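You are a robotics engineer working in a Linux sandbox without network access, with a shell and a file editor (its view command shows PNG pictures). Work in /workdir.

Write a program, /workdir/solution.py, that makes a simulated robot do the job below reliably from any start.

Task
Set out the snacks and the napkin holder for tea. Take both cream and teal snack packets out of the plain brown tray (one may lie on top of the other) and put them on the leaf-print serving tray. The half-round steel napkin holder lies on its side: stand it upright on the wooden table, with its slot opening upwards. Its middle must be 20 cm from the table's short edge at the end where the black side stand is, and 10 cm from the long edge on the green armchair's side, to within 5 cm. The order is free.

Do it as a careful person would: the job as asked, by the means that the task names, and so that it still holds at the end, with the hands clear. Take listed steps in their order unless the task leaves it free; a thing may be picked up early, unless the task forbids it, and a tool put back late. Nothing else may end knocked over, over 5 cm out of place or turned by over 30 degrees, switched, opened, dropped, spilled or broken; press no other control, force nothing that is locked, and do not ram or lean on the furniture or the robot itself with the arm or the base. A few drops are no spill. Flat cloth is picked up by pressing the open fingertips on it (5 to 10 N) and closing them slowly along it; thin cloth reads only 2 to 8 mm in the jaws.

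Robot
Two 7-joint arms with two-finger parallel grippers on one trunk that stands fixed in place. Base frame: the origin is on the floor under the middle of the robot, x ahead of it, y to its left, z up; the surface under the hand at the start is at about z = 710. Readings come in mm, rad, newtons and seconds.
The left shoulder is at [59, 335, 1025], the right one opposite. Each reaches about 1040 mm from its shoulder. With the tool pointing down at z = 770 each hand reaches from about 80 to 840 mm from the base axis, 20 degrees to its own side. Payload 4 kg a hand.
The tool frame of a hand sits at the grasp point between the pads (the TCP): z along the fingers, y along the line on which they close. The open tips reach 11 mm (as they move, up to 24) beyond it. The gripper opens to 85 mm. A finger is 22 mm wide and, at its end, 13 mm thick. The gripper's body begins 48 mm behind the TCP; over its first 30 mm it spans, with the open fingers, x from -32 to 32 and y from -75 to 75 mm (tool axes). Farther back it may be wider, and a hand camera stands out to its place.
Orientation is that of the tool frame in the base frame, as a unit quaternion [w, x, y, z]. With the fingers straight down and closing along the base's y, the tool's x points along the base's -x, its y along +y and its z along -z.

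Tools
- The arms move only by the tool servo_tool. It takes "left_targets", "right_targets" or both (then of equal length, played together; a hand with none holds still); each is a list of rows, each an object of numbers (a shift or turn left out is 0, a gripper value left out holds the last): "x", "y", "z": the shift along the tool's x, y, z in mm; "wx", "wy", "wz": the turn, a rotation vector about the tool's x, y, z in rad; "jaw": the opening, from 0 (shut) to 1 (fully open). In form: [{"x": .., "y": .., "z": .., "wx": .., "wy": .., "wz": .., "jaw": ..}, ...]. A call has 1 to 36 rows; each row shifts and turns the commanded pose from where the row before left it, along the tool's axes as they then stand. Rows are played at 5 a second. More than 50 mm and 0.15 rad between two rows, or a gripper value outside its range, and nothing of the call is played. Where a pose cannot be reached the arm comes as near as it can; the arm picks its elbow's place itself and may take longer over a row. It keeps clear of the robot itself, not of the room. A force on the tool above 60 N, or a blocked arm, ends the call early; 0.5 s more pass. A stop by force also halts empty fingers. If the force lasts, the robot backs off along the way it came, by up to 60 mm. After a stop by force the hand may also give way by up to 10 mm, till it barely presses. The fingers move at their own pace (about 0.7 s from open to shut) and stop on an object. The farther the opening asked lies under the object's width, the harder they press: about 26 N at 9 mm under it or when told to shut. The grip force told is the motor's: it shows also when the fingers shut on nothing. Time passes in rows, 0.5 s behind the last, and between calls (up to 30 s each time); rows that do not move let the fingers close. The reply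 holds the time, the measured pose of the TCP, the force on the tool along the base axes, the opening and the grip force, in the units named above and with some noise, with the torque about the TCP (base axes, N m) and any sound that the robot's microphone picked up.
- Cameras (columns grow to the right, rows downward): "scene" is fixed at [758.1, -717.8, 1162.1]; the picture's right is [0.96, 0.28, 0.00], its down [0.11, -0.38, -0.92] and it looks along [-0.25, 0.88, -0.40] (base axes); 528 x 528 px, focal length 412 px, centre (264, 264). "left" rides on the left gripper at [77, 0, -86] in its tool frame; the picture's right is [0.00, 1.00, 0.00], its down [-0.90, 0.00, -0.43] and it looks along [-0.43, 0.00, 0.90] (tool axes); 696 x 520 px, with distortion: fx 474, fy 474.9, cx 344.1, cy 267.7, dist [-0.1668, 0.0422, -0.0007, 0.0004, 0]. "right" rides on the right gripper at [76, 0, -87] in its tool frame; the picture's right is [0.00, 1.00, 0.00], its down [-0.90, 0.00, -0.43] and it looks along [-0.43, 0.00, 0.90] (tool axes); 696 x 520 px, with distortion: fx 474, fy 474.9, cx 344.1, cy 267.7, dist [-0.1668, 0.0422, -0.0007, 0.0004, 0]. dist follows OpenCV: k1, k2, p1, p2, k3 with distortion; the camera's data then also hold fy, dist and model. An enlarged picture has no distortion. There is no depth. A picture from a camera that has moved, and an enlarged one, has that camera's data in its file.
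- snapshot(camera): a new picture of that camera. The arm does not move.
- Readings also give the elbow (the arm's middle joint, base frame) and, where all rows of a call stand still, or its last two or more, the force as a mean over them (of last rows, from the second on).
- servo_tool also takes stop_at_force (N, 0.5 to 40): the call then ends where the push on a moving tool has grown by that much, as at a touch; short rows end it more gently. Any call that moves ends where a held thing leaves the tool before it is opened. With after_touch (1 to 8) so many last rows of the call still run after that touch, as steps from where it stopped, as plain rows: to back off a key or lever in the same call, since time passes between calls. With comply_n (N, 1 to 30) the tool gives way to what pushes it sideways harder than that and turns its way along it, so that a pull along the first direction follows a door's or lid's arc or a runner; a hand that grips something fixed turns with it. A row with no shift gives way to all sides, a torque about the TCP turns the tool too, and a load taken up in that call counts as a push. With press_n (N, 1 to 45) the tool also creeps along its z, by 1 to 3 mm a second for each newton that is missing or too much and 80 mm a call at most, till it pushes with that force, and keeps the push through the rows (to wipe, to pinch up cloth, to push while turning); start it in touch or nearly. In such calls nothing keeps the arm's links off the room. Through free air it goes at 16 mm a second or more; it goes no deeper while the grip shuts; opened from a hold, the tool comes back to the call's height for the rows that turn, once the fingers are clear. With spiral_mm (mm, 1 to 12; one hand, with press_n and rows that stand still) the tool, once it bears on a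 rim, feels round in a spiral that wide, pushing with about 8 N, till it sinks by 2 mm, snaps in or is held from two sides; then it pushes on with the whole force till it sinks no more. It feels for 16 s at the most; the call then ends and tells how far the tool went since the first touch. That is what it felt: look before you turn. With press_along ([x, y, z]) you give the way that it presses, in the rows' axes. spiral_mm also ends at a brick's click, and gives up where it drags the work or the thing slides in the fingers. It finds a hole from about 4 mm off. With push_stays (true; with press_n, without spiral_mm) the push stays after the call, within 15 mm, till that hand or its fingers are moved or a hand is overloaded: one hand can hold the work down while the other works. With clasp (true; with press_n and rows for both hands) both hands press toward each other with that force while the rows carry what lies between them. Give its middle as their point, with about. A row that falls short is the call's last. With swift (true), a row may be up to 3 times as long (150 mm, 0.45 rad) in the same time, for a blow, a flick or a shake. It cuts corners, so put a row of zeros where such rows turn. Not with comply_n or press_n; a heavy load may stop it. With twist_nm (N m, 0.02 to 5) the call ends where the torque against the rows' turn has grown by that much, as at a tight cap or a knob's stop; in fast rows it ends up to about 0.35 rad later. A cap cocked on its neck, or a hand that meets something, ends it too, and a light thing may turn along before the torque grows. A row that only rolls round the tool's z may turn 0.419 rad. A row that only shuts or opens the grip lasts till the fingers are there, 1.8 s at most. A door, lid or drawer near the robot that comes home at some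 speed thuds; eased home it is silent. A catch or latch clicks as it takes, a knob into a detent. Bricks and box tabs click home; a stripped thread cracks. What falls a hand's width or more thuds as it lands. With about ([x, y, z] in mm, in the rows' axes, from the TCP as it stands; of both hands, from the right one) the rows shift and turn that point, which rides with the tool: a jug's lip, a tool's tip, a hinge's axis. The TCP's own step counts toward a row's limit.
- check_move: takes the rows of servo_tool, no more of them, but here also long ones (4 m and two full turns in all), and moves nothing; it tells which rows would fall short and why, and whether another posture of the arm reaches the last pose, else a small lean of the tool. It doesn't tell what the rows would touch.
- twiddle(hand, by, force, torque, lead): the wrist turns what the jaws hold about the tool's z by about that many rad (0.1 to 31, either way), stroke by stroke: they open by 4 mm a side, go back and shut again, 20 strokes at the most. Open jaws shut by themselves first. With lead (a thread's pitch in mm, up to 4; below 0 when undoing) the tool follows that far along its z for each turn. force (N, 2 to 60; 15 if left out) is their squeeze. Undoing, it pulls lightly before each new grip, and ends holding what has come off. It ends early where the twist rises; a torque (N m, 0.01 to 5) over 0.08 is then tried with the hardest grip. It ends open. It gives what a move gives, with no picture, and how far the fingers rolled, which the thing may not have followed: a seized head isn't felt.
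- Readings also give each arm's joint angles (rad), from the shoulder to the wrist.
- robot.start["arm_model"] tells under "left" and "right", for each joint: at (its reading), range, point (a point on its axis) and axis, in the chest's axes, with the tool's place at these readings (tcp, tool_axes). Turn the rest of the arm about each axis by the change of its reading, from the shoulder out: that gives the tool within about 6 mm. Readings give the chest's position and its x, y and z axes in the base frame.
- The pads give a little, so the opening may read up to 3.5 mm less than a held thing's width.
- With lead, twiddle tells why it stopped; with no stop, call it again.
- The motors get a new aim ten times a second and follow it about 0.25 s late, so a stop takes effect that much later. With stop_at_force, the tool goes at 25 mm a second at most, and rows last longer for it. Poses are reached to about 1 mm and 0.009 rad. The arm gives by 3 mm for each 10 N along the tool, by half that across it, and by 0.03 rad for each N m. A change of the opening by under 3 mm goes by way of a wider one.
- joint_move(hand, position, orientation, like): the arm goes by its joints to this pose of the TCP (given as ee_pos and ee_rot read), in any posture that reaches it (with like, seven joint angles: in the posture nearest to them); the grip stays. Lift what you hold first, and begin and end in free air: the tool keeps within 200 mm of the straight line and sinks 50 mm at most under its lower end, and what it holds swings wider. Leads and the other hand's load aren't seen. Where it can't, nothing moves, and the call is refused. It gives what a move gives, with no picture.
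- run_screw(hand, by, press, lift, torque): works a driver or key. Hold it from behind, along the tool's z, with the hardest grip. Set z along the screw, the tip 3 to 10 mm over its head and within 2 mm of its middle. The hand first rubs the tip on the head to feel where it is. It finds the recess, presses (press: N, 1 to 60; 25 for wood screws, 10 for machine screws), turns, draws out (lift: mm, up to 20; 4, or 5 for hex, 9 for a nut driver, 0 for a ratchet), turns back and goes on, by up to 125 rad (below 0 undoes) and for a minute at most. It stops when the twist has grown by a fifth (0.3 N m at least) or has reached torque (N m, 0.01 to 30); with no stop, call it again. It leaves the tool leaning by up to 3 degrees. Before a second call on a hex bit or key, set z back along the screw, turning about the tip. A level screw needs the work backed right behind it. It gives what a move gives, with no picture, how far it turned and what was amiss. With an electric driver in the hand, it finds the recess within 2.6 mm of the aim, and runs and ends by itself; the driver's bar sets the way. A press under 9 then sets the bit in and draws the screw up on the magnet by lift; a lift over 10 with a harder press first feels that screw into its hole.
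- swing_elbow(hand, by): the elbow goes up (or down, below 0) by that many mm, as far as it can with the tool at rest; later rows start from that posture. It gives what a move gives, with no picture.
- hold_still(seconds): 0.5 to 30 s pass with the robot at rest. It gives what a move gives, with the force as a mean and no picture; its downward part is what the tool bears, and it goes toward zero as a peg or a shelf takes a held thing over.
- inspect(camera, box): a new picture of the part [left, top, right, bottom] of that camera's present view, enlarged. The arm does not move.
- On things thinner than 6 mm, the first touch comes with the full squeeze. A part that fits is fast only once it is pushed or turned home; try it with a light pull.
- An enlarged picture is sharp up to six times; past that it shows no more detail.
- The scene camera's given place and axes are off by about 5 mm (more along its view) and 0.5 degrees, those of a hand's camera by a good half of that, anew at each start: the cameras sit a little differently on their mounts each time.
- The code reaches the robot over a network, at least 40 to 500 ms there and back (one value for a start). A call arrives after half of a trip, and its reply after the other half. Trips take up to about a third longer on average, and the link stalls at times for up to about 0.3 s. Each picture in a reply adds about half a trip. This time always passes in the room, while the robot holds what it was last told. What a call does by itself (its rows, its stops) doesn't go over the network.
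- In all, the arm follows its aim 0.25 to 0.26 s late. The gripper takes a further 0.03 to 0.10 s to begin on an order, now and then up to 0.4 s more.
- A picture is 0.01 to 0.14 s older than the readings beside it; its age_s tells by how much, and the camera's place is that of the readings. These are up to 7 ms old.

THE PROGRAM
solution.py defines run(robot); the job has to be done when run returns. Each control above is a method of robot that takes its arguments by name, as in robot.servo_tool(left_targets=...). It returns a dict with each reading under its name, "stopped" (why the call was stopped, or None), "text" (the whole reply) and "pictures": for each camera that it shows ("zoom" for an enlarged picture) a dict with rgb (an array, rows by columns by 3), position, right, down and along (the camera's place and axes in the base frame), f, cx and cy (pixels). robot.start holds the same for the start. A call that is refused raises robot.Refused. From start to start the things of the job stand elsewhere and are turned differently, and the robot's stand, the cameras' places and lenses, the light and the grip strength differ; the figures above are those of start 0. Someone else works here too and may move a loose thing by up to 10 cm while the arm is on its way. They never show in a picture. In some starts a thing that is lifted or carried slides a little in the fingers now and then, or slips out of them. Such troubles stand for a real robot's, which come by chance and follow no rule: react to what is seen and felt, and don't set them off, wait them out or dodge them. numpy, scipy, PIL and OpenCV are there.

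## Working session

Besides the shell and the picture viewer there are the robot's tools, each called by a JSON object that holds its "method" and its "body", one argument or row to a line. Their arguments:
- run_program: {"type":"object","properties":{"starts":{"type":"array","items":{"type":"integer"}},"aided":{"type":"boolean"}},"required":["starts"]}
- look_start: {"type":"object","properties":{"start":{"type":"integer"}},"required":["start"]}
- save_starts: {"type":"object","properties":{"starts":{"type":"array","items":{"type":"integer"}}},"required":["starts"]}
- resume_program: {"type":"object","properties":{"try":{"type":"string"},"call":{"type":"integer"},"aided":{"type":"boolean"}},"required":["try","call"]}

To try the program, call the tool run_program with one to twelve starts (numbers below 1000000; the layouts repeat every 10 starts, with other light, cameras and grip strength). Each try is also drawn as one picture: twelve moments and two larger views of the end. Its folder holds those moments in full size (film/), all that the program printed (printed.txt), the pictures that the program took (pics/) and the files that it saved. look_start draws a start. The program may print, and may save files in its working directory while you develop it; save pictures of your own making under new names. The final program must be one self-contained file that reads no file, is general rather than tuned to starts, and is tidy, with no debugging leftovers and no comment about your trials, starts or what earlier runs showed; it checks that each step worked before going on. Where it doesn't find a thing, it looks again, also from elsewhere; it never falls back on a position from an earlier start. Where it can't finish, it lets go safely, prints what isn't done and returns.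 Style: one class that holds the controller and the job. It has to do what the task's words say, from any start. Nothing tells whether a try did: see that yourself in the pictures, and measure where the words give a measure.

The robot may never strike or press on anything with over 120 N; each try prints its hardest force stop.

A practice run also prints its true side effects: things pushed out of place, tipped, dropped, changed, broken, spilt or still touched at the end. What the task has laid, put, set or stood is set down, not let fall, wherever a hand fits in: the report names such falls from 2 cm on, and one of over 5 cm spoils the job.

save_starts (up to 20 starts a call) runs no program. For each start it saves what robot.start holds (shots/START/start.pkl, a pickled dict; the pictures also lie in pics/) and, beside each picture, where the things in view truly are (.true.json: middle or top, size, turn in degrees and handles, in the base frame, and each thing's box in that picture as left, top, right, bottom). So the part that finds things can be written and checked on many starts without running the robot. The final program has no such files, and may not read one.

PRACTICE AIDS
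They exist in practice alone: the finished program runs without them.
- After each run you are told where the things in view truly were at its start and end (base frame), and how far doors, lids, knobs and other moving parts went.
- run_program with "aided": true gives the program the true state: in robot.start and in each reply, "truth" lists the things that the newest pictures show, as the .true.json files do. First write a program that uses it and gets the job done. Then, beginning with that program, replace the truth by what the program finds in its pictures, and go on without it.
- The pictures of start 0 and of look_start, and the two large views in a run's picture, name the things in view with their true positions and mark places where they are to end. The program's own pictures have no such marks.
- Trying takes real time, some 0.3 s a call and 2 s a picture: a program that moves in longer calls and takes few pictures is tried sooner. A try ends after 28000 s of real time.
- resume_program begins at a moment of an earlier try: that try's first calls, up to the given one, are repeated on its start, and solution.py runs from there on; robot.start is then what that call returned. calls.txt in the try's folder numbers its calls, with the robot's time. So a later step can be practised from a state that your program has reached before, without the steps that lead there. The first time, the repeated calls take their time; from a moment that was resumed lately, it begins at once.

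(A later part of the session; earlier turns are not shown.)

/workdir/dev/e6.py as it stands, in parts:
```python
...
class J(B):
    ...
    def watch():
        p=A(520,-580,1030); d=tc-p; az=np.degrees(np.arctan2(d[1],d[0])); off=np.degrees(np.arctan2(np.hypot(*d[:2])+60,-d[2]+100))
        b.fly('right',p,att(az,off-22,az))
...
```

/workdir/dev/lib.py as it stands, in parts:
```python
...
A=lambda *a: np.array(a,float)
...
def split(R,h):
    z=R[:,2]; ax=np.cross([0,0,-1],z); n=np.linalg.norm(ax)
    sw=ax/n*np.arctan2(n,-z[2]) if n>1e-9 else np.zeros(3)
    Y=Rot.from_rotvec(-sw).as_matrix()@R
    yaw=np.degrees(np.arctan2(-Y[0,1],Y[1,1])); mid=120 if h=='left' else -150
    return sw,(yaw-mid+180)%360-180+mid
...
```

```bash
cd /workdir; cat > dev/vis.py <<'EOF'
import numpy as np, cv2, pickle, glob, json, os
from lib import A,unit,q2R
TABLE=710.
def project(pic,P):
    d=np.asarray(P,float)-pic['position']; depth=np.maximum(d@pic['along'],1e-3)
    x,y=d@pic['right']/depth,d@pic['down']/depth
    k1,k2,p1,p2,k3=pic.get('dist',np.zeros(5))
    r2=np.minimum(x*x+y*y,2.0); g=1+r2*(k1+r2*(k2+r2*k3))
    return (pic['cx']+pic['f']*(x*g+2*p1*x*y+p2*(r2+2*x*x)),pic['cy']+pic.get('fy',pic['f'])*(y*g+2*p2*x*y+p1*(r2+2*y*y)))
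def clear(pic):
    p,R=pic['tcp']; m=np.full(pic['rgb'].shape[:2],255,np.uint8)
    for s in (-1,1):
        P=np.array([(x,s*y,z) for x in (-17,17) for y,z in ((39,14),(56,14),(30,-35),(85,-35))])
        u,v=project(pic,p+P@R.T); cv2.fillConvexPoly(m,cv2.convexHull(np.int32(np.c_[u,v])),0)
    return m
def ortho(pic,centre,half,res):
    g=np.arange(-half,half+res/2,res); X,Y=np.meshgrid(g,g)
    u,v=project(pic,np.dstack([X+centre[0],Y+centre[1],X*0+centre[2]])); u,v=np.float32(u),np.float32(v)
    s=0.4*res*pic['f']/np.linalg.norm(pic['position']-centre)
    im=cv2.GaussianBlur(np.float32(pic['rgb']),(0,0),max(s,0.6))
    return cv2.remap(im,u,v,cv2.INTER_LINEAR,borderMode=cv2.BORDER_REPLICATE),cv2.remap(clear(pic),u,v,cv2.INTER_NEAREST)>0
def load(pat): return [(f,pickle.load(open(f,'rb'))) for f in sorted(glob.glob('/workdir/runs/'+pat))]
def tr(p,name): return [t for t in p['truth'] if t['name']==name]
EOF
cd dev; python - <<'EOF'
from vis import *
np.set_printoptions(precision=2,suppress=True,linewidth=170)
def col(p,P):
    im,_=ortho(p,np.array(P,float),4,2); c=np.median(im.reshape(-1,3),0); return c
def fmt(c): return f"{c[1]:3.0f} {np.log(c[0]/c[1]):+.2f} {np.log(c[2]/c[1]):+.2f}"
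print('teal | cream | pod | btray | steel')
for f,p in load('01[12]_*/x01_p_near.pkl')+load('009*/x01_p_survey.pkl'):
    c=A(*max([t['centre'] for t in tr(p,'snack packet')],key=lambda c:c[2]))
    print(f[14:25],' | '.join(fmt(col(p,c+d)) for d in (A(0,-28,8),A(-15,36,6),A(-35,12,8),A(0,-75,-28),A(-30,108,-5))))
EOF
```

```text
teal | cream | pod | btray | steel
011_start36 146 -0.56 -0.13 | 217 -0.02 -0.22 | 140 -0.36 -0.68 |  22 +0.18 -0.43 | 133 -0.03 -0.19
011_start37 149 -0.36 -0.06 | 152 +0.03 -0.18 | 116 -0.21 -0.52 |  15 +0.27 -0.43 |  95 +0.02 -0.16
011_start38  97 -1.02 -0.08 | 157 +0.10 -0.20 | 118 -0.21 -0.64 |  22 +0.33 -0.37 |  76 +0.13 -0.17
011_start39  92 -0.75 -0.10 | 149 +0.02 -0.18 | 106 -0.29 -0.64 |  10 +0.29 -0.39 |  84 +0.03 -0.16
011_start40  89 -1.21 -0.10 | 130 +0.02 -0.21 | 109 -0.19 -0.51 |  17 +0.25 -0.37 |  69 +0.03 -0.18
011_start41 104 -0.43 -0.05 | 133 -0.00 -0.10 |  94 -0.35 -0.60 |  11 +0.26 -0.30 |  76 +0.01 -0.09
011_start42  82 -1.39 -0.03 | 148 -0.01 -0.13 | 112 -0.31 -0.56 |  15 +0.25 -0.37 |  79 -0.01 -0.11
011_start43 157 -0.42 -0.03 | 170 +0.04 -0.18 | 127 -0.24 -0.54 |  22 +0.27 -0.40 | 103 +0.05 -0.16
011_start44 106 -0.96 -0.11 | 160 +0.05 -0.20 | 149 -0.05 -0.41 |  20 +0.19 -0.39 |  99 +0.05 -0.18
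011_start45 109 -1.02 -0.08 | 160 +0.02 -0.18 | 132 -0.26 -0.59 |  30 +0.26 -0.34 |  93 +0.02 -0.16
011_start46  96 -1.42 -0.11 | 172 +0.03 -0.20 | 138 -0.19 -0.53 |  15 +0.10 -0.29 |  87 +0.03 -0.19
011_start47 172 -0.28 -0.10 | 194 +0.05 -0.24 | 153 -0.20 -0.61 |  18 +0.24 -0.46 | 101 +0.04 -0.22
012_start48  94 -1.51 -0.04 | 161 -0.01 -0.14 | 155 -0.12 -0.35 |  16 +0.08 -0.21 |  83 +0.00 -0.14
012_start49  93 -1.27 -0.14 | 174 +0.06 -0.22 | 161 -0.07 -0.44 |  14 +0.15 -0.39 |  96 +0.06 -0.22
012_start50  97 -0.70 -0.11 | 155 +0.05 -0.18 | 102 -0.29 -0.65 |  14 +0.26 -0.31 |  87 +0.06 -0.16
012_start51  96 -0.82 -0.08 | 160 +0.01 -0.19 | 130 -0.19 -0.50 |  23 +0.16 -0.23 |  99 +0.02 -0.15
012_start52  88 -1.47 -0.10 | 157 +0.02 -0.20 | 146 -0.12 -0.44 |  15 +0.10 -0.33 |  73 +0.03 -0.20
012_start53  97 -1.21 -0.04 | 147 -0.01 -0.13 | 140 -0.15 -0.36 |  19 +0.03 -0.19 |  76 +0.01 -0.11
012_start54  93 -1.09 -0.09 | 158 +0.06 -0.18 | 127 -0.13 -0.48 |  17 +0.21 -0.33 |  89 +0.07 -0.17
012_start55  98 -0.71 -0.13 | 158 +0.06 -0.23 | 121 -0.20 -0.61 |  21 +0.30 -0.41 |  95 +0.08 -0.21
012_start56 105 -1.38 -0.06 | 178 +0.03 -0.15 | 148 -0.20 -0.51 |  16 +0.08 -0.15 |  80 +0.03 -0.14
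012_start57  99 -0.73 -0.10 | 174 -0.05 -0.18 | 113 -0.28 -0.50 |  48 -0.03 -0.05 | 118 -0.06 -0.13
012_start58  83 -1.03 -0.16 | 154 +0.06 -0.24 | 156 -0.03 -0.44 |  12 +0.26 -0.53 |  90 +0.07 -0.23
012_start59  94 -1.10 -0.05 | 162 +0.03 -0.15 | 160 -0.08 -0.36 |  14 +0.11 -0.27 |  77 +0.04 -0.14
009_start10 106 -1.04 -0.02 | 153 +0.03 -0.10 | 143 -0.08 -0.31 |  20 +0.24 -0.23 |  96 +0.02 -0.06
009_start11  83 -1.03 -0.05 | 130 +0.02 -0.14 | 130 -0.09 -0.35 |  17 +0.23 -0.25 |  80 +0.02 -0.10
009_start14 112 -0.90 -0.07 | 178 +0.03 -0.16 | 140 -0.16 -0.46 |  23 +0.20 -0.29 | 110 +0.01 -0.09
009_start16  79 -1.08 -0.12 | 154 +0.04 -0.23 | 106 -0.28 -0.70 |  18 +0.22 -0.38 |  77 +0.05 -0.21
009_start3/  88 -1.09 -0.11 | 130 +0.03 -0.22 | 117 -0.10 -0.43 |  16 +0.25 -0.40 |  83 +0.02 -0.15
```

```bash
cd /workdir/dev; python - <<'EOF'
from vis import *
import matplotlib
EOF
python - <<'EOF'
from vis import *
fs=load('009_start1[046]/x0[23]*.pkl')+load('009_start16/*p_tray.pkl')+load('008_start5/*p_tray.pkl')
rows=[]
for f,p in fs:
    im=cv2.GaussianBlur(np.float32(p['rgb']),(0,0),1.0)+4
    r=np.log(im[...,0]/im[...,1]); b=np.log(im[...,2]/im[...,1]); g=im[...,1]
    out=np.zeros(im.shape,np.uint8)
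    out[(r>0.25)&(b<-0.3)]=(0,100,200)
    out[(np.abs(r)<0.18)&(g>50)]=(200,200,200)
    out[(r<-0.15)]=(0,120,0)
    out[(r<-0.55)&(b>-0.3)&(g>50)]=(255,255,0)
    out[clear(p)==0]//=3
    rows.append(cv2.resize(np.hstack([p['rgb'][...,::-1],out]),None,fx=.5,fy=.5,interpolation=cv2.INTER_AREA))
while len(rows)%2: rows.append(rows[0]*0)
cv2.imwrite('v.png',np.vstack([np.hstack(rows[i:i+2]) for i in range(0,len(rows),2)]))
EOF
```

```text
Traceback (most recent call last):
  File "<stdin>", line 2, in <module>
ModuleNotFoundError: No module named 'matplotlib'
```

View /workdir/dev/v.png

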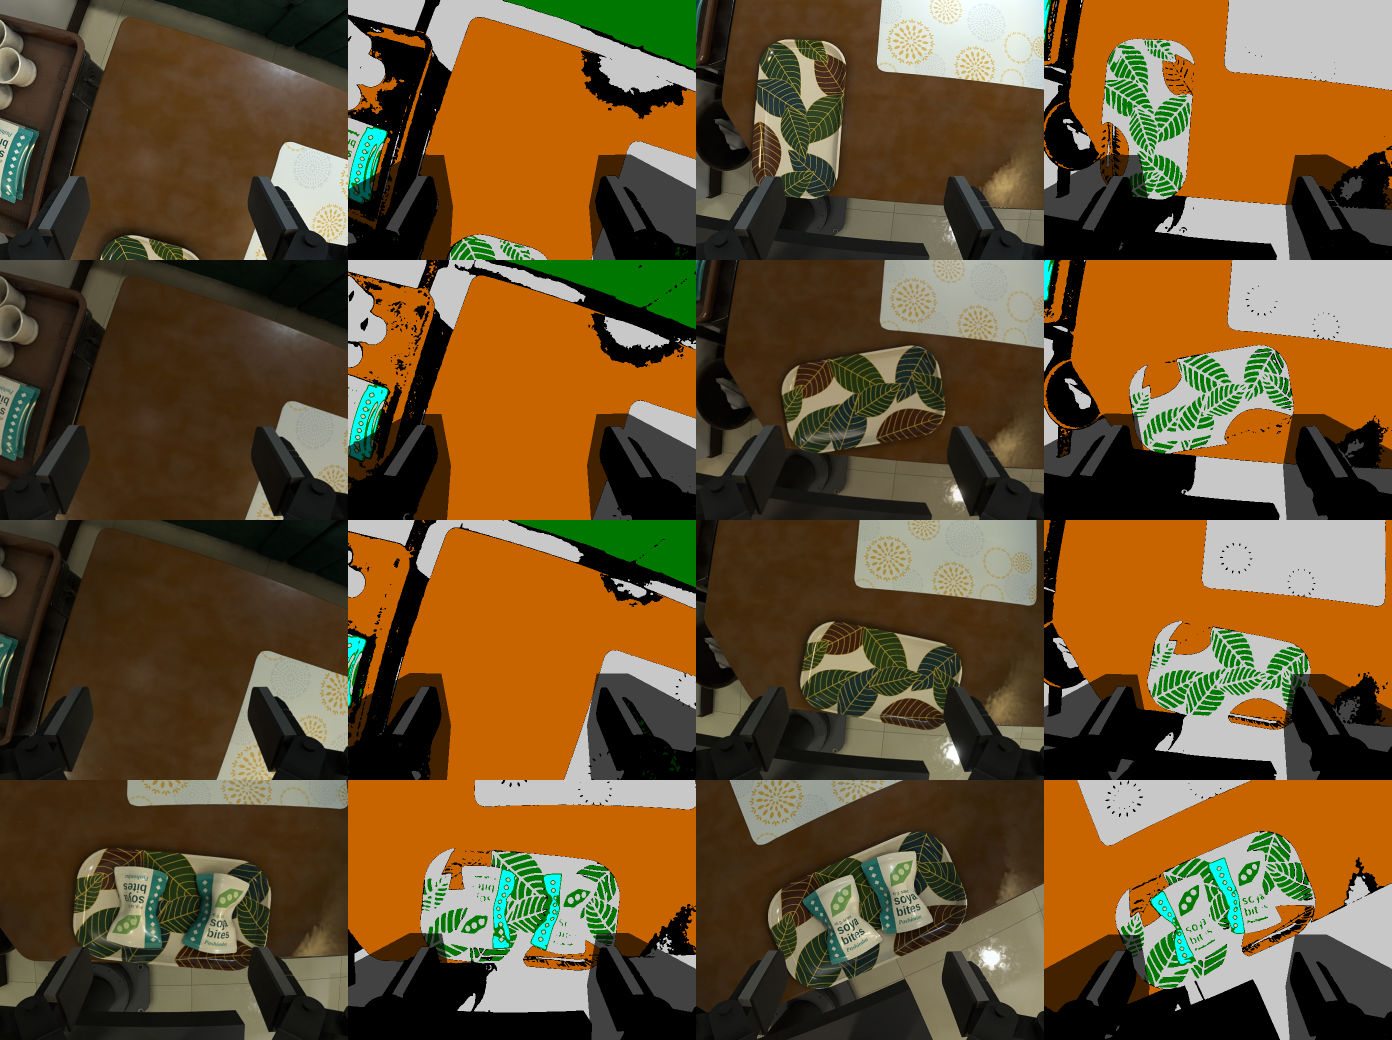

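```bash
cd /workdir/dev; cat >> vis.py <<'EOF'
def box(a,b,la,lb,r=0.):
    a,b=np.abs(a)-la/2+r,np.abs(b)-lb/2+r
    return np.hypot(np.maximum(a,0),np.maximum(b,0))+np.minimum(np.maximum(a,b),0)-r
def layers(pic,centre,half,res):
    im,seen=ortho(pic,centre,half,res); lg=np.log(im+4)
    red,blue,g=lg[...,0]-lg[...,1],lg[...,2]-lg[...,1],im[...,1]
    teal=(red<-0.55)&(blue>-0.3)&(g>40); green=(red<-0.15)&~teal; pale=(np.abs(red)<0.2)&(g>45)
    wood=(red>0.22)&(blue<-0.3)
    k=np.ones((int(14/res)|1,)*2,np.uint8)
    close=lambda m: cv2.morphologyEx(np.uint8(m),cv2.MORPH_CLOSE,k)
    L={'teal':close(teal),'pale':pale,'cream':(red>-0.45)&(red<0.2)&(g>85),'wood':wood,'leaf':close(green&(g<90))}
    L={n:np.float32(m-0.5)*seen for n,m in L.items()}
    lg=np.log(im+15); gx,gy=(cv2.Sobel(lg,cv2.CV_32F,*o)/8 for o in ((1,0),(0,1)))
    w=cv2.erode(np.uint8(seen),np.ones((3,3),np.uint8))/((gx*gx+gy*gy).sum(2)+0.004)
    L['cos']=np.float32((gx*gx-gy*gy).sum(2)*w); L['sin']=np.float32((2*gx*gy).sum(2)*w)
    return L
SHAPES={
 'corner':dict(z=0,reach=280,res=4,edge=1,parts=[('wood',1,lambda a,b:box(a+900,b+900,1800,1800,30))]),
 'tray':dict(z=15,reach=215,res=4,edge=1,parts=[('leaf',1,lambda a,b:box(a,b,345,195,55)),('wood',-.5,lambda a,b:box(a,b,345,195,55))]),
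 'lying':dict(z=25,reach=100,res=2,edge=1,parts=[('pale',.5,lambda a,b:np.maximum(np.hypot(a,b+41)-79,-b-38))]),
 'upright':dict(z=8,reach=100,res=2,edge=1,parts=[('wood',-.5,lambda a,b:box(a,b,158,23))]),
 'packet':dict(z=25,reach=100,res=2.5,edge=0,parts=[('teal',1,lambda a,b:box(a,b+35,125,26)),('cream',.6,lambda a,b:box(a,b-13,125,70))]),
}
def scan(pic,S,centre,radius,res,angles):
    n=int(S['reach']/res); m=int(radius/res); L=layers(pic,centre,(n+m)*res,res)
    x,y=np.meshgrid(*[np.arange(-n,n+1)*res]*2); best=np.full((2*m+1,)*2,-9.); turn=best*0
    for t in angles:
        c,s=np.cos(np.radians(t)),np.sin(np.radians(t)); a,b=c*x+s*y,c*y-s*x; K=[]
        for name,w,sdf in S['parts']:
            d=sdf(a,b); inside=np.clip(.5-d/res,0,1)*(d>-S.get('deep',1e9)); ring=np.clip(.5+d/res,0,1)*(d<12)
            K.append((name,w*(inside/inside.sum()-ring/ring.sum())))
        if S['edge']:
            gy,gx=np.gradient(d,res); line=np.exp(-.5*(d/res)**2); line/=line.sum()
            K+=[('cos',line*(gx*gx-gy*gy)),('sin',line*2*gx*gy)]
        sc=sum(cv2.matchTemplate(L[name],np.float32(k),cv2.TM_CCORR) for name,k in K)
        turn[sc>best]=t; best=np.maximum(best,sc)
    return best,turn,m
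def find(pic,shape,centre,radius,angles=None,z=None):
    S=SHAPES[shape]; c=A(centre[0],centre[1],TABLE+S['z'] if z is None else z); res=S['res']
    angles=np.arange(0,360,5) if angles is None else angles
    for k in range(2):
        best,turn,m=scan(pic,S,c,radius,res,angles); i,j=np.unravel_index(best.argmax(),best.shape)
        c=c+A(j-m,i-m,0)*res; t=turn[i,j]
        if k==0: s0=best[i,j]
        radius=3*res; res=res/2.5; angles=t+np.arange(-4,4.1,1)
    return c,t,s0,best[i,j]
SHAPES['corner']['deep']=25
EOF
cat > t1.py <<'EOF'
from vis import *
import time
np.set_printoptions(precision=1,suppress=True,linewidth=170)
w=lambda a,m=360:(a+m/2)%m-m/2
def foot(p): return p['position']+p['along']*(720-p['position'][2])/p['along'][2]
for f,p in load('00[89]*/*corner.pkl'):
    t0=time.time(); c,t,s,s2=find(p,'corner',(950,50),250,np.arange(-20,21,5)); bt=tr(p,'brown tray')
    print('corner',f[14:],c[:2]-(A(*bt[0]['centre'][:2])+(258,-180)) if bt else c,t,round(s,2),round(s2,2),round(time.time()-t0,1))
for f,p in load('00[89]*/*tray.pkl')+load('00[89]*/*watch.pkl'):
    T=tr(p,'leaf-print serving tray'); c,t,s,s2=find(p,'tray',(450,-300),400,np.arange(0,180,5))
    print('tray',f[14:],(c-T[0]['centre'])[:2] if T else c,w(t-T[0]['yaw'],180) if T else '',round(s,2),round(s2,2))
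EOF
python t1.py
```

```text
corner 008_start3/x02_corner.pkl [ 2.8 -1.6] 0.0 1.48 1.56 0.7
corner 008_start5/x02_corner.pkl [ 0.  -2.6] 0.0 1.36 1.48 0.6
corner 008_start5/x29_h_corner.pkl [ 1.6 -2.6] 0.0 1.36 1.5 0.6
corner 009_start10/x02_corner.pkl [ 2.  -0.8] -1.0 1.43 1.53 0.7
corner 009_start11/x02_corner.pkl [-0.8 -3.2] -1.0 1.32 1.45 0.6
corner 009_start11/x12_h_corner.pkl [-0.8 -3.2] -1.0 1.24 1.39 0.5
corner 009_start14/x02_corner.pkl [ 7.6 -3.2] -1.0 1.5 1.6 0.5
corner 009_start14/x12_h_corner.pkl [ 6.  -3.2] -1.0 1.46 1.56 0.6
corner 009_start16/x02_corner.pkl [ 6.  -2.8] -1.0 1.61 1.71 0.6
corner 009_start16/x12_h_corner.pkl [ 6.  -2.8] -1.0 1.61 1.68 0.6
corner 009_start3/x02_corner.pkl [ 6.  -4.8] -1.0 1.48 1.57 0.6
tray 008_start3/x03_tray.pkl [ 545.2 -133.6  725. ]  1.18 1.35
tray 008_start5/x03_tray.pkl [1.4 2.2] -1.0 1.03 1.1
tray 008_start5/x19_p_tray.pkl [1.4 2. ] 0.0 1.02 1.14
tray 009_start10/x03_tray.pkl [0.4 5.4] 1.0 1.2 1.36
tray 009_start11/x03_tray.pkl [-4.   0.8] 0.0 0.89 1.01
tray 009_start14/x03_tray.pkl [3. 0.] 1.0 1.12 1.32
tray 009_start14/x28_p_tray.pkl [3.  1.6] 1.0 1.09 1.24
tray 009_start16/x03_tray.pkl [4.8 3.4] 0.0 1.16 1.26
tray 009_start16/x28_p_tray.pkl [4.  2.6] 0.0 1.04 1.16
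tray 009_start3/x03_tray.pkl [ 545.2 -133.6  725. ]  1.2 1.37
tray 008_start3/x04_watch.pkl [ 544.4 -134.4  725. ]  0.95 1.24
tray 008_start5/x04_watch.pkl [3.  1.4] -2.0 1.16 1.24
tray 008_start5/x09_watch.pkl [3.  1.4] -2.0 1.16 1.24
tray 008_start5/x10_watch.pkl [3.  1.4] -1.0 0.95 1.06
tray 008_start5/x11_p_watch.pkl [3.  0.4] -2.0 1.1 1.17
tray 008_start5/x16_watch.pkl [3.  0.4] -2.0 1.1 1.17
tray 008_start5/x17_watch.pkl [1.4 0.4] -1.0 0.97 1.05
tray 008_start5/x18_p_watch.pkl [3.  0.4] -2.0 1.1 1.14
tray 009_start11/x13_watch.pkl [ 322.8 -305.6  725. ]  1.26 1.33
tray 009_start11/x17_watch.pkl [-3.2  6.4] 2.0 1.25 1.36
tray 009_start14/x13_watch.pkl [ 3.  -3.2] 1.0 1.14 1.35
tray 009_start14/x17_watch.pkl [ 1.4 -3.2] 0.0 1.15 1.35
tray 009_start14/x18_watch.pkl [ 3. -4.] 1.0 0.93 1.1
tray 009_start14/x19_p_watch.pkl [ 3.  -3.2] 1.0 1.14 1.34
tray 009_start14/x24_watch.pkl [ 3.  -3.2] 1.0 1.15 1.35
tray 009_start14/x25_watch.pkl [ 3.  -3.2] 1.0 1.04 1.25
tray 009_start14/x26_p_watch.pkl [ 3.  -3.2] 1.0 1.15 1.34
tray 009_start16/x13_watch.pkl [ 4.8 -4.6] 0.0 1.27 1.35
tray 009_start16/x17_watch.pkl [ 4.8 -4.6] 0.0 1.27 1.34
tray 009_start16/x18_watch.pkl [ 6.4 -4.6] 1.0 1.07 1.12
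tray 009_start16/x19_p_watch.pkl [ 4.8 -4.6] 0.0 1.27 1.34
tray 009_start16/x24_watch.pkl [ 4.8 -4.6] 0.0 1.26 1.33
tray 009_start16/x25_watch.pkl [ 4.8 -4.6] 1.0 1.06 1.11
tray 009_start16/x26_p_watch.pkl [ 4.8 -4.6] 0.0 1.2 1.25
```

```bash
cd /workdir/dev; cat > t2.py <<'EOF'
from vis import *
np.set_printoptions(precision=1,suppress=True,linewidth=170)
w=lambda a,m=360:(a+m/2)%m-m/2
def foot(p): return p['position']+p['along']*(720-p['position'][2])/p['along'][2]
print('lying')
for f,p in load('00[89]*/*survey.pkl')+load('00[89]*/*h_near.pkl'):
    T=tr(p,'napkin holder'); c,t,s,s2=find(p,'lying',foot(p),250,z=737); 
    if not T: continue
    e=(c-T[0]['centre'])[:2]; y=np.radians(T[0]['yaw']); print(f[16:],A(e@[np.cos(y),np.sin(y)],e@[-np.sin(y),np.cos(y)]),w(t-T[0]['yaw']),round(s,2),round(s2,2))
print('upright')
for f,p in load('00[89]*/*h_stood.pkl')+load('00[89]*/*h_corner.pkl'):
    T=tr(p,'napkin holder'); c,t,s,s2=find(p,'upright',T[0]['centre'],150,np.arange(0,180,5)); print(f[16:],(c-T[0]['centre'])[:2],w(t-T[0]['yaw'],180),round(s,2),round(s2,2),'as lying',np.round(find(p,'lying',T[0]['centre'],150)[2:],2).tolist())
print('neg')
for f,p in load('009_start1[046]/x0[123]*.pkl')+load('009_start16/*p_tray.pkl')+load('009_start16/*p_look.pkl'):
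    print(f[16:],*[f"{n} {find(p,n,foot(p),300)[2]:.2f}" for n in SHAPES])
EOF
python t2.py
```

```text
lying
8_start3/x01_p_survey.pkl [-0.7  1.8] 0.0 1.21 1.12
8_start5/x01_p_survey.pkl [6.3 3.1] -1.0 1.19 1.24
9_start10/x01_p_survey.pkl [-1.9  0.1] 0.0 1.22 1.16
9_start11/x01_p_survey.pkl [-3.4  0.1] -1.0 1.16 1.13
9_start14/x01_p_survey.pkl [-1.   0.9] -1.0 1.13 1.04
9_start16/x01_p_survey.pkl [ 0.9 -3.7] 0.0 1.28 1.34
9_start3/x01_p_survey.pkl [-1.7  1.7] 0.0 1.21 1.11
8_start5/x21_h_near.pkl [ 0.8 -4.9] -1.0 1.29 1.32
8_start5/x22_h_near.pkl [ 0.6 -4.5] -1.0 1.28 1.31
9_start10/x04_h_near.pkl [3.9 1.1] -1.0 1.21 1.09
9_start10/x05_h_near.pkl [4.7 0.8] -1.0 1.16 1.02
9_start11/x04_h_near.pkl [2.3 2.8] -1.0 1.23 1.13
9_start11/x05_h_near.pkl [3.2 2.9] -1.0 1.2 1.09
9_start14/x04_h_near.pkl [-4.4 -3.8] -1.0 1.08 0.97
9_start14/x05_h_near.pkl [-3.9 -4.3] -1.0 1.0 0.91
9_start16/x04_h_near.pkl [-1.3 -0.4] 0.0 1.25 1.17
9_start16/x05_h_near.pkl [-2.3  0.1] 0.0 1.21 1.06
9_start3/x04_h_near.pkl [ 5.4 -1.7] -1.0 1.17 1.02
upright
8_start5/x28_h_stood.pkl [-0.8  1.2] -1.0 1.0 1.0 as lying [0.55, 0.45]
9_start11/x11_h_stood.pkl [-10.8  -1.6] -1.0 0.97 0.99 as lying [0.58, 0.57]
9_start14/x11_h_stood.pkl [ 0. -2.] -1.0 0.94 1.0 as lying [0.57, 0.54]
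9_start16/x11_h_stood.pkl [0.4 0. ] -1.0 1.02 0.99 as lying [0.53, 0.42]
8_start5/x29_h_corner.pkl [ 2.  -5.2] 0.0 0.94 0.92 as lying [0.64, 0.67]
9_start11/x12_h_corner.pkl [-3.2 -7.2] 1.0 0.9 0.88 as lying [0.69, 0.67]
9_start14/x12_h_corner.pkl [  4. -12.] -5.0 0.93 0.91 as lying [0.63, 0.53]
9_start16/x12_h_corner.pkl [2. 0.] -1.0 1.11 1.08 as lying [0.5, 0.43]
neg
9_start10/x01_p_survey.pkl corner 1.18 tray 0.50 lying 1.19 upright 0.94 packet 1.10
9_start10/x02_corner.pkl corner 1.49 tray 0.56 lying 0.68 upright 0.63 packet 0.63
9_start10/x03_tray.pkl corner 1.31 tray 1.21 lying 0.63 upright 0.72 packet 0.41
9_start14/x01_p_survey.pkl corner 1.21 tray 0.48 lying 1.10 upright 0.94 packet 1.11
9_start14/x02_corner.pkl corner 1.48 tray 0.58 lying 0.62 upright 0.63 packet 0.65
9_start14/x03_tray.pkl corner 0.93 tray 1.13 lying 0.63 upright 0.69 packet 0.41
9_start16/x01_p_survey.pkl corner 1.37 tray 0.54 lying 1.27 upright 0.96 packet 1.26
9_start16/x02_corner.pkl corner 1.63 tray 0.57 lying 0.55 upright 0.74 packet 0.36
9_start16/x03_tray.pkl corner 0.85 tray 1.17 lying 0.63 upright 0.67 packet 0.39
9_start16/x28_p_tray.pkl corner 0.87 tray 1.04 lying 0.73 upright 0.71 packet 0.97
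9_start16/x20_p_look.pkl corner 0.95 tray 0.39 lying 0.59 upright 0.79 packet 0.86
9_start16/x27_p_look.pkl corner 0.97 tray 0.41 lying 0.59 upright 0.81 packet 0.40
```

```bash
cd /workdir/dev; cat >> vis.py <<'EOF'
def finger_edges(pic):
    p,R=pic['tcp']; y,z=np.meshgrid(np.arange(-70,70.1,.25),np.arange(-20,20,.25))
    u,v=project(pic,p+np.dstack([y*0+11,y,z])@R.T)
    im=cv2.remap(cv2.GaussianBlur(np.float32(pic['rgb']),(0,0),1.2),np.float32(u),np.float32(v),cv2.INTER_LINEAR,borderMode=cv2.BORDER_REPLICATE)
    g=np.abs(np.gradient(np.log(im+10),axis=1)).sum(2); return g/(g+0.1),im
def finger_shift(pics):
    e=np.min([finger_edges(p)[0] for p in pics],axis=0)
    l,r=e[:,:180],e[:,::-1][:,:180]
    sc=cv2.matchTemplate(np.float32(np.pad(l,((0,0),(80,80)),mode='mean')),np.float32(r),cv2.TM_CCOEFF_NORMED)[0]
    return (sc.argmax()-80)*.125,sc.max(),e
EOF
python - <<'EOF'
from vis import *
ims=[]
for r in ('008_start5','009_start10','009_start11','009_start14','009_start16','009_start3'):
    P=[p for f,p in load(r+'/x01*.pkl')+load(r+'/*h_near.pkl')]
    d,s,e=finger_shift(P); print(r,d,round(s,2),[ (finger_shift([p])[0],round(float(finger_shift([p])[1]),2)) for p in P],finger_shift(P[:2])[0])
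    ims.append(np.hstack([np.clip(finger_edges(P[-1])[1][...,::-1]*2,0,255),np.dstack([e*255]*3)]))
cv2.imwrite('v.png',np.vstack(ims))
EOF
```

```text
008_start5 -4.0 0.68 [(np.float64(-4.125), 0.34), (np.float64(-4.125), 0.46), (np.float64(-4.0), 0.5)] -4.125
009_start10 1.625 0.74 [(np.float64(1.375), 0.34), (np.float64(2.0), 0.44), (np.float64(1.5), 0.4)] 1.625
009_start11 3.0 0.65 [(np.float64(2.625), 0.31), (np.float64(3.125), 0.36), (np.float64(3.5), 0.35)] 2.875
009_start14 -1.875 0.78 [(np.float64(-1.625), 0.3), (np.float64(-2.125), 0.37), (np.float64(-2.125), 0.41)] -1.875
009_start16 0.25 0.84 [(np.float64(0.5), 0.63), (np.float64(0.25), 0.45), (np.float64(0.125), 0.48)] 0.375
009_start3 -0.875 0.65 [(np.float64(-0.625), 0.34), (np.float64(-1.125), 0.37)] -0.875[ WARN:0@2.841] global loadsave.cpp:1063 imwrite_ Unsupported depth image for selected encoder is fallbacked to CV_8U.
```

View /workdir/dev/v.png

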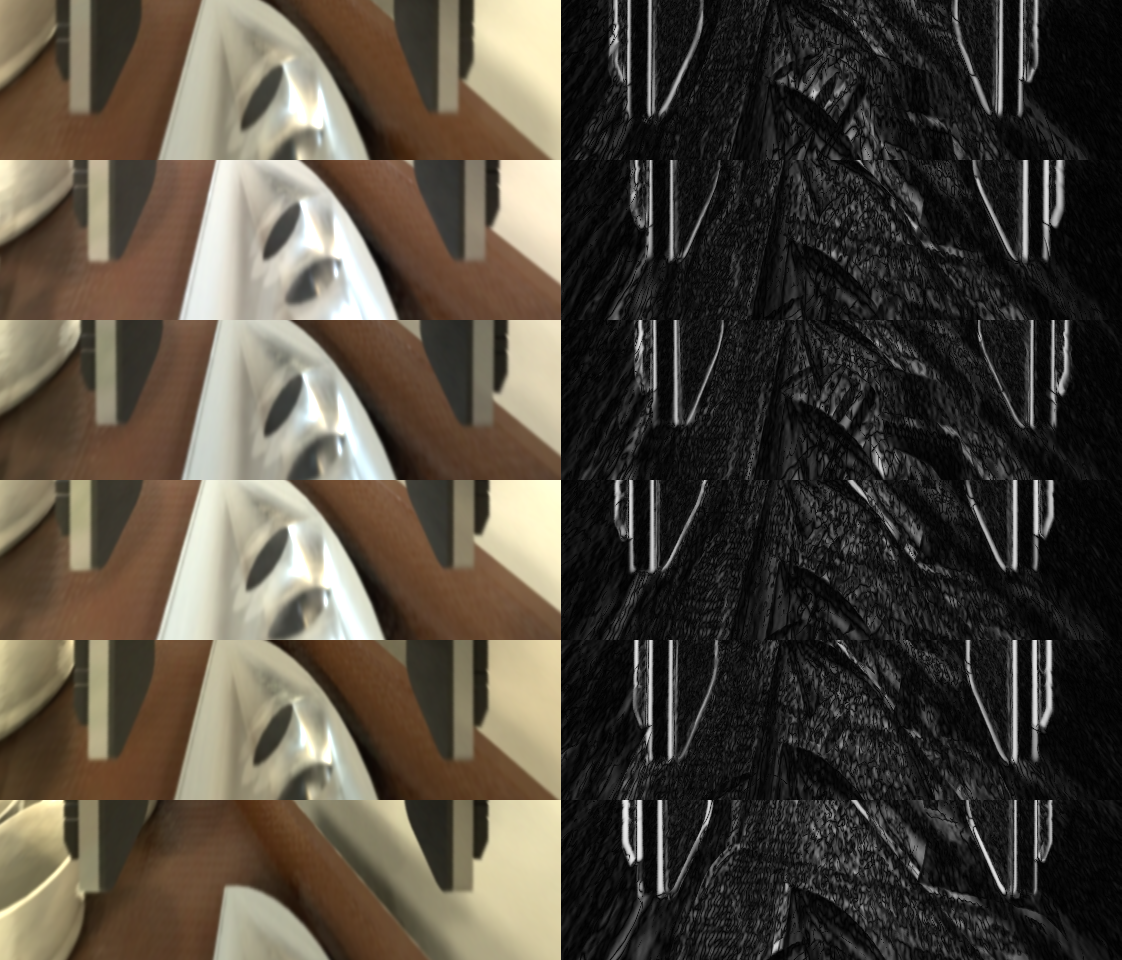

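```bash
cd /workdir/dev; cat >> vis.py <<'EOF'
def height(pics,xy,half=24):
    best=(-1,0)
    for z in np.arange(TABLE,TABLE+75,1.):
        (a,sa),(b,sb)=(ortho(p,A(*xy,z),half,1.) for p in pics); m=sa&sb
        if m.mean()<.3: continue
        a,b=(np.log(v[...,0]+10) for v in (a,b)); a,b=((v-cv2.GaussianBlur(v,(0,0),4))[m] for v in (a,b))
        best=max(best,(np.corrcoef(a,b)[0,1],z))
    return best
EOF
python - <<'EOF'
from vis import *
import time
np.set_printoptions(precision=1,suppress=True,linewidth=170)
w=lambda a,m=360:(a+m/2)%m-m/2
def foot(p): return p['position']+p['along']*(720-p['position'][2])/p['along'][2]
for f,p in load('00[89]*/*near2.pkl')+load('010*/x02*near2.pkl'):
    n=int(f.split('/x')[1][:2]); q=pickle.load(open(glob.glob(f.split('/x')[0]+f'/x{n-1:02d}*.pkl')[0],'rb'))
    T=max([t['centre'] for t in tr(p,'snack packet') if t['centre'][1]>80],key=lambda c:c[2])
    c,t,s,s2=find(p,'packet',foot(p),100); u=A(np.cos(np.radians(t)),np.sin(np.radians(t)))
    t0=time.time(); H=[height([p,q],c[:2]+u*d) for d in (-40,40)]; dt=time.time()-t0
    c2,t2,s3,_=find(p,'packet',c,30,z=np.mean([h[1] for h in H]))
    print(f[16:-12],T[2],(c-T)[:2],t,round(s,2),[(round(float(h[0]),2),float(h[1]-T[2])) for h in H],(c2-T)[:2],t2,round(s3,2),round(dt,1))
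print()
for f,p in load('012*/*p_put.pkl')[::2]+load('01[12]*/*slip.pkl'):
    c,t,s,s2=find(p,'packet',foot(p),150); T=min([A(*t['centre']) for t in tr(p,'snack packet')],key=lambda k:np.linalg.norm(k-c)); print(f[16:],(c-T)[:2],t,round(s,2))
EOF
```

```text
8_start3/x07 742.0 [ 6.1 -0.9] -1.0 1.16 [(0.98, 11.0), (0.96, 14.0)] [5.1 2.6] -1.0 1.28 3.6
8_start5/x07 742.0 [-9.2  5.3] -1.0 1.21 [(0.97, 1.0), (0.92, 1.0)] [4.3 6.3] -2.0 1.27 3.5
8_start5/x14 721.0 [6.1 7.9] 6.0 1.37 [(0.97, 8.0), (0.9, 0.0)] [3.6 6.9] 6.0 1.35 3.1
9_start11/x15 742.0 [ 5.2 -2.9] -1.0 1.16 [(0.99, 6.0), (0.95, 7.0)] [ 3.2 -1.4] -1.0 1.3 3.4
9_start14/x15 742.0 [7.4 1. ] -1.0 1.11 [(0.99, 15.0), (0.96, 11.0)] [4.9 3.5] -1.0 1.33 3.4
9_start14/x22 722.0 [-117.8 -164.6] 14.0 0.57 [(0.14, 24.0), (0.01, 35.0)] [ -92.8 -145.1] 324.0 0.6 2.9
9_start16/x15 742.0 [-7.5 -0. ] -1.0 1.24 [(0.94, 1.0), (0.9, 12.0)] [5.  2.5] -1.0 1.33 2.7
9_start16/x22 722.0 [5.6 3.1] -1.0 1.29 [(0.96, 7.0), (0.87, -12.0)] [2.6 0.6] -1.0 1.28 3.1
0_start24/x02 742.0 [6.  1.7] -1.0 1.22 [(0.93, 3.0), (0.94, 3.0)] [5.  4.2] -1.0 1.31 2.8
0_start25/x02 742.0 [4.8 0.2] -1.0 1.24 [(0.96, 9.0), (0.94, 11.0)] [4.8 2.7] -1.0 1.33 3.3
0_start26/x02 742.0 [8.7 0.5] -1.0 1.19 [(0.84, 10.0), (0.93, 9.0)] [7.2 3. ] -1.0 1.32 3.1
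0_start27/x02 742.0 [7.  1.3] -1.0 1.18 [(0.89, 9.0), (0.77, 10.0)] [6.  3.8] -1.0 1.32 3.2
0_start28/x02 742.0 [ 4.3 -1.4] -1.0 1.19 [(0.87, 9.0), (0.92, 9.0)] [2.3 1.1] -1.0 1.29 2.4
0_start29/x02 742.0 [3.9 2.7] -1.0 1.25 [(0.9, 0.0), (0.94, 0.0)] [3.4 3.7] -1.0 1.32 2.6
0_start30/x02 742.0 [ 7.2 -2.1] -1.0 1.13 [(0.93, 10.0), (0.93, 10.0)] [4.7 0.4] -1.0 1.31 2.7
0_start31/x02 742.0 [5.1 3.2] -1.0 1.23 [(0.97, 7.0), (0.96, 8.0)] [4.1 5.7] -1.0 1.3 2.8
0_start32/x02 742.0 [10.4 -0.2] -1.0 1.18 [(0.89, 9.0), (0.83, 8.0)] [7.9 2.3] -1.0 1.33 2.7
0_start33/x02 742.0 [ 7.  -0.6] -1.0 1.21 [(0.92, 7.0), (0.89, 6.0)] [5.5 0.9] -1.0 1.31 2.7
0_start34/x02 742.0 [ 7.9 -2.3] -1.0 1.17 [(0.93, 10.0), (0.93, 10.0)] [5.9 0.2] -1.0 1.29 3.1
0_start35/x02 742.0 [ 4.8 -6. ] -1.0 1.23 [(0.93, 5.0), (0.94, 10.0)] [ 3.8 -2.5] -1.0 1.29 3.6

2_start49/x08_p_put.pkl [-0.4 -1.3] 355.0 1.05
2_start50/x09_p_put.pkl [-5.6  4.8] 355.0 0.94
2_start51/x09_p_put.pkl [-2.7 -0.5] 4.0 1.19
2_start52/x09_p_put.pkl [ 1.1 -2.8] -1.0 1.17
2_start53/x09_p_put.pkl [-1.2 -4.4] 2.0 1.08
2_start54/x09_p_put.pkl [-5.1  1.1] 356.0 1.18
2_start55/x09_p_put.pkl [3.4 0. ] 355.0 1.14
2_start58/x05_p_put.pkl [3.3 7. ] 3.0 1.02
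2_start48/x04_p_slip.pkl [-1.5 -0.6] -1.0 1.18
2_start49/x04_p_slip.pkl [2.8 4.8] 356.0 0.87
2_start56/x08_p_slip.pkl [-1.2 -0.2] 355.0 0.95
2_start57/x04_p_slip.pkl [ -3.1 -17.1] 355.0 0.74
2_start59/x06_p_slip.pkl [24.2 26.3] 349.0 0.52
```

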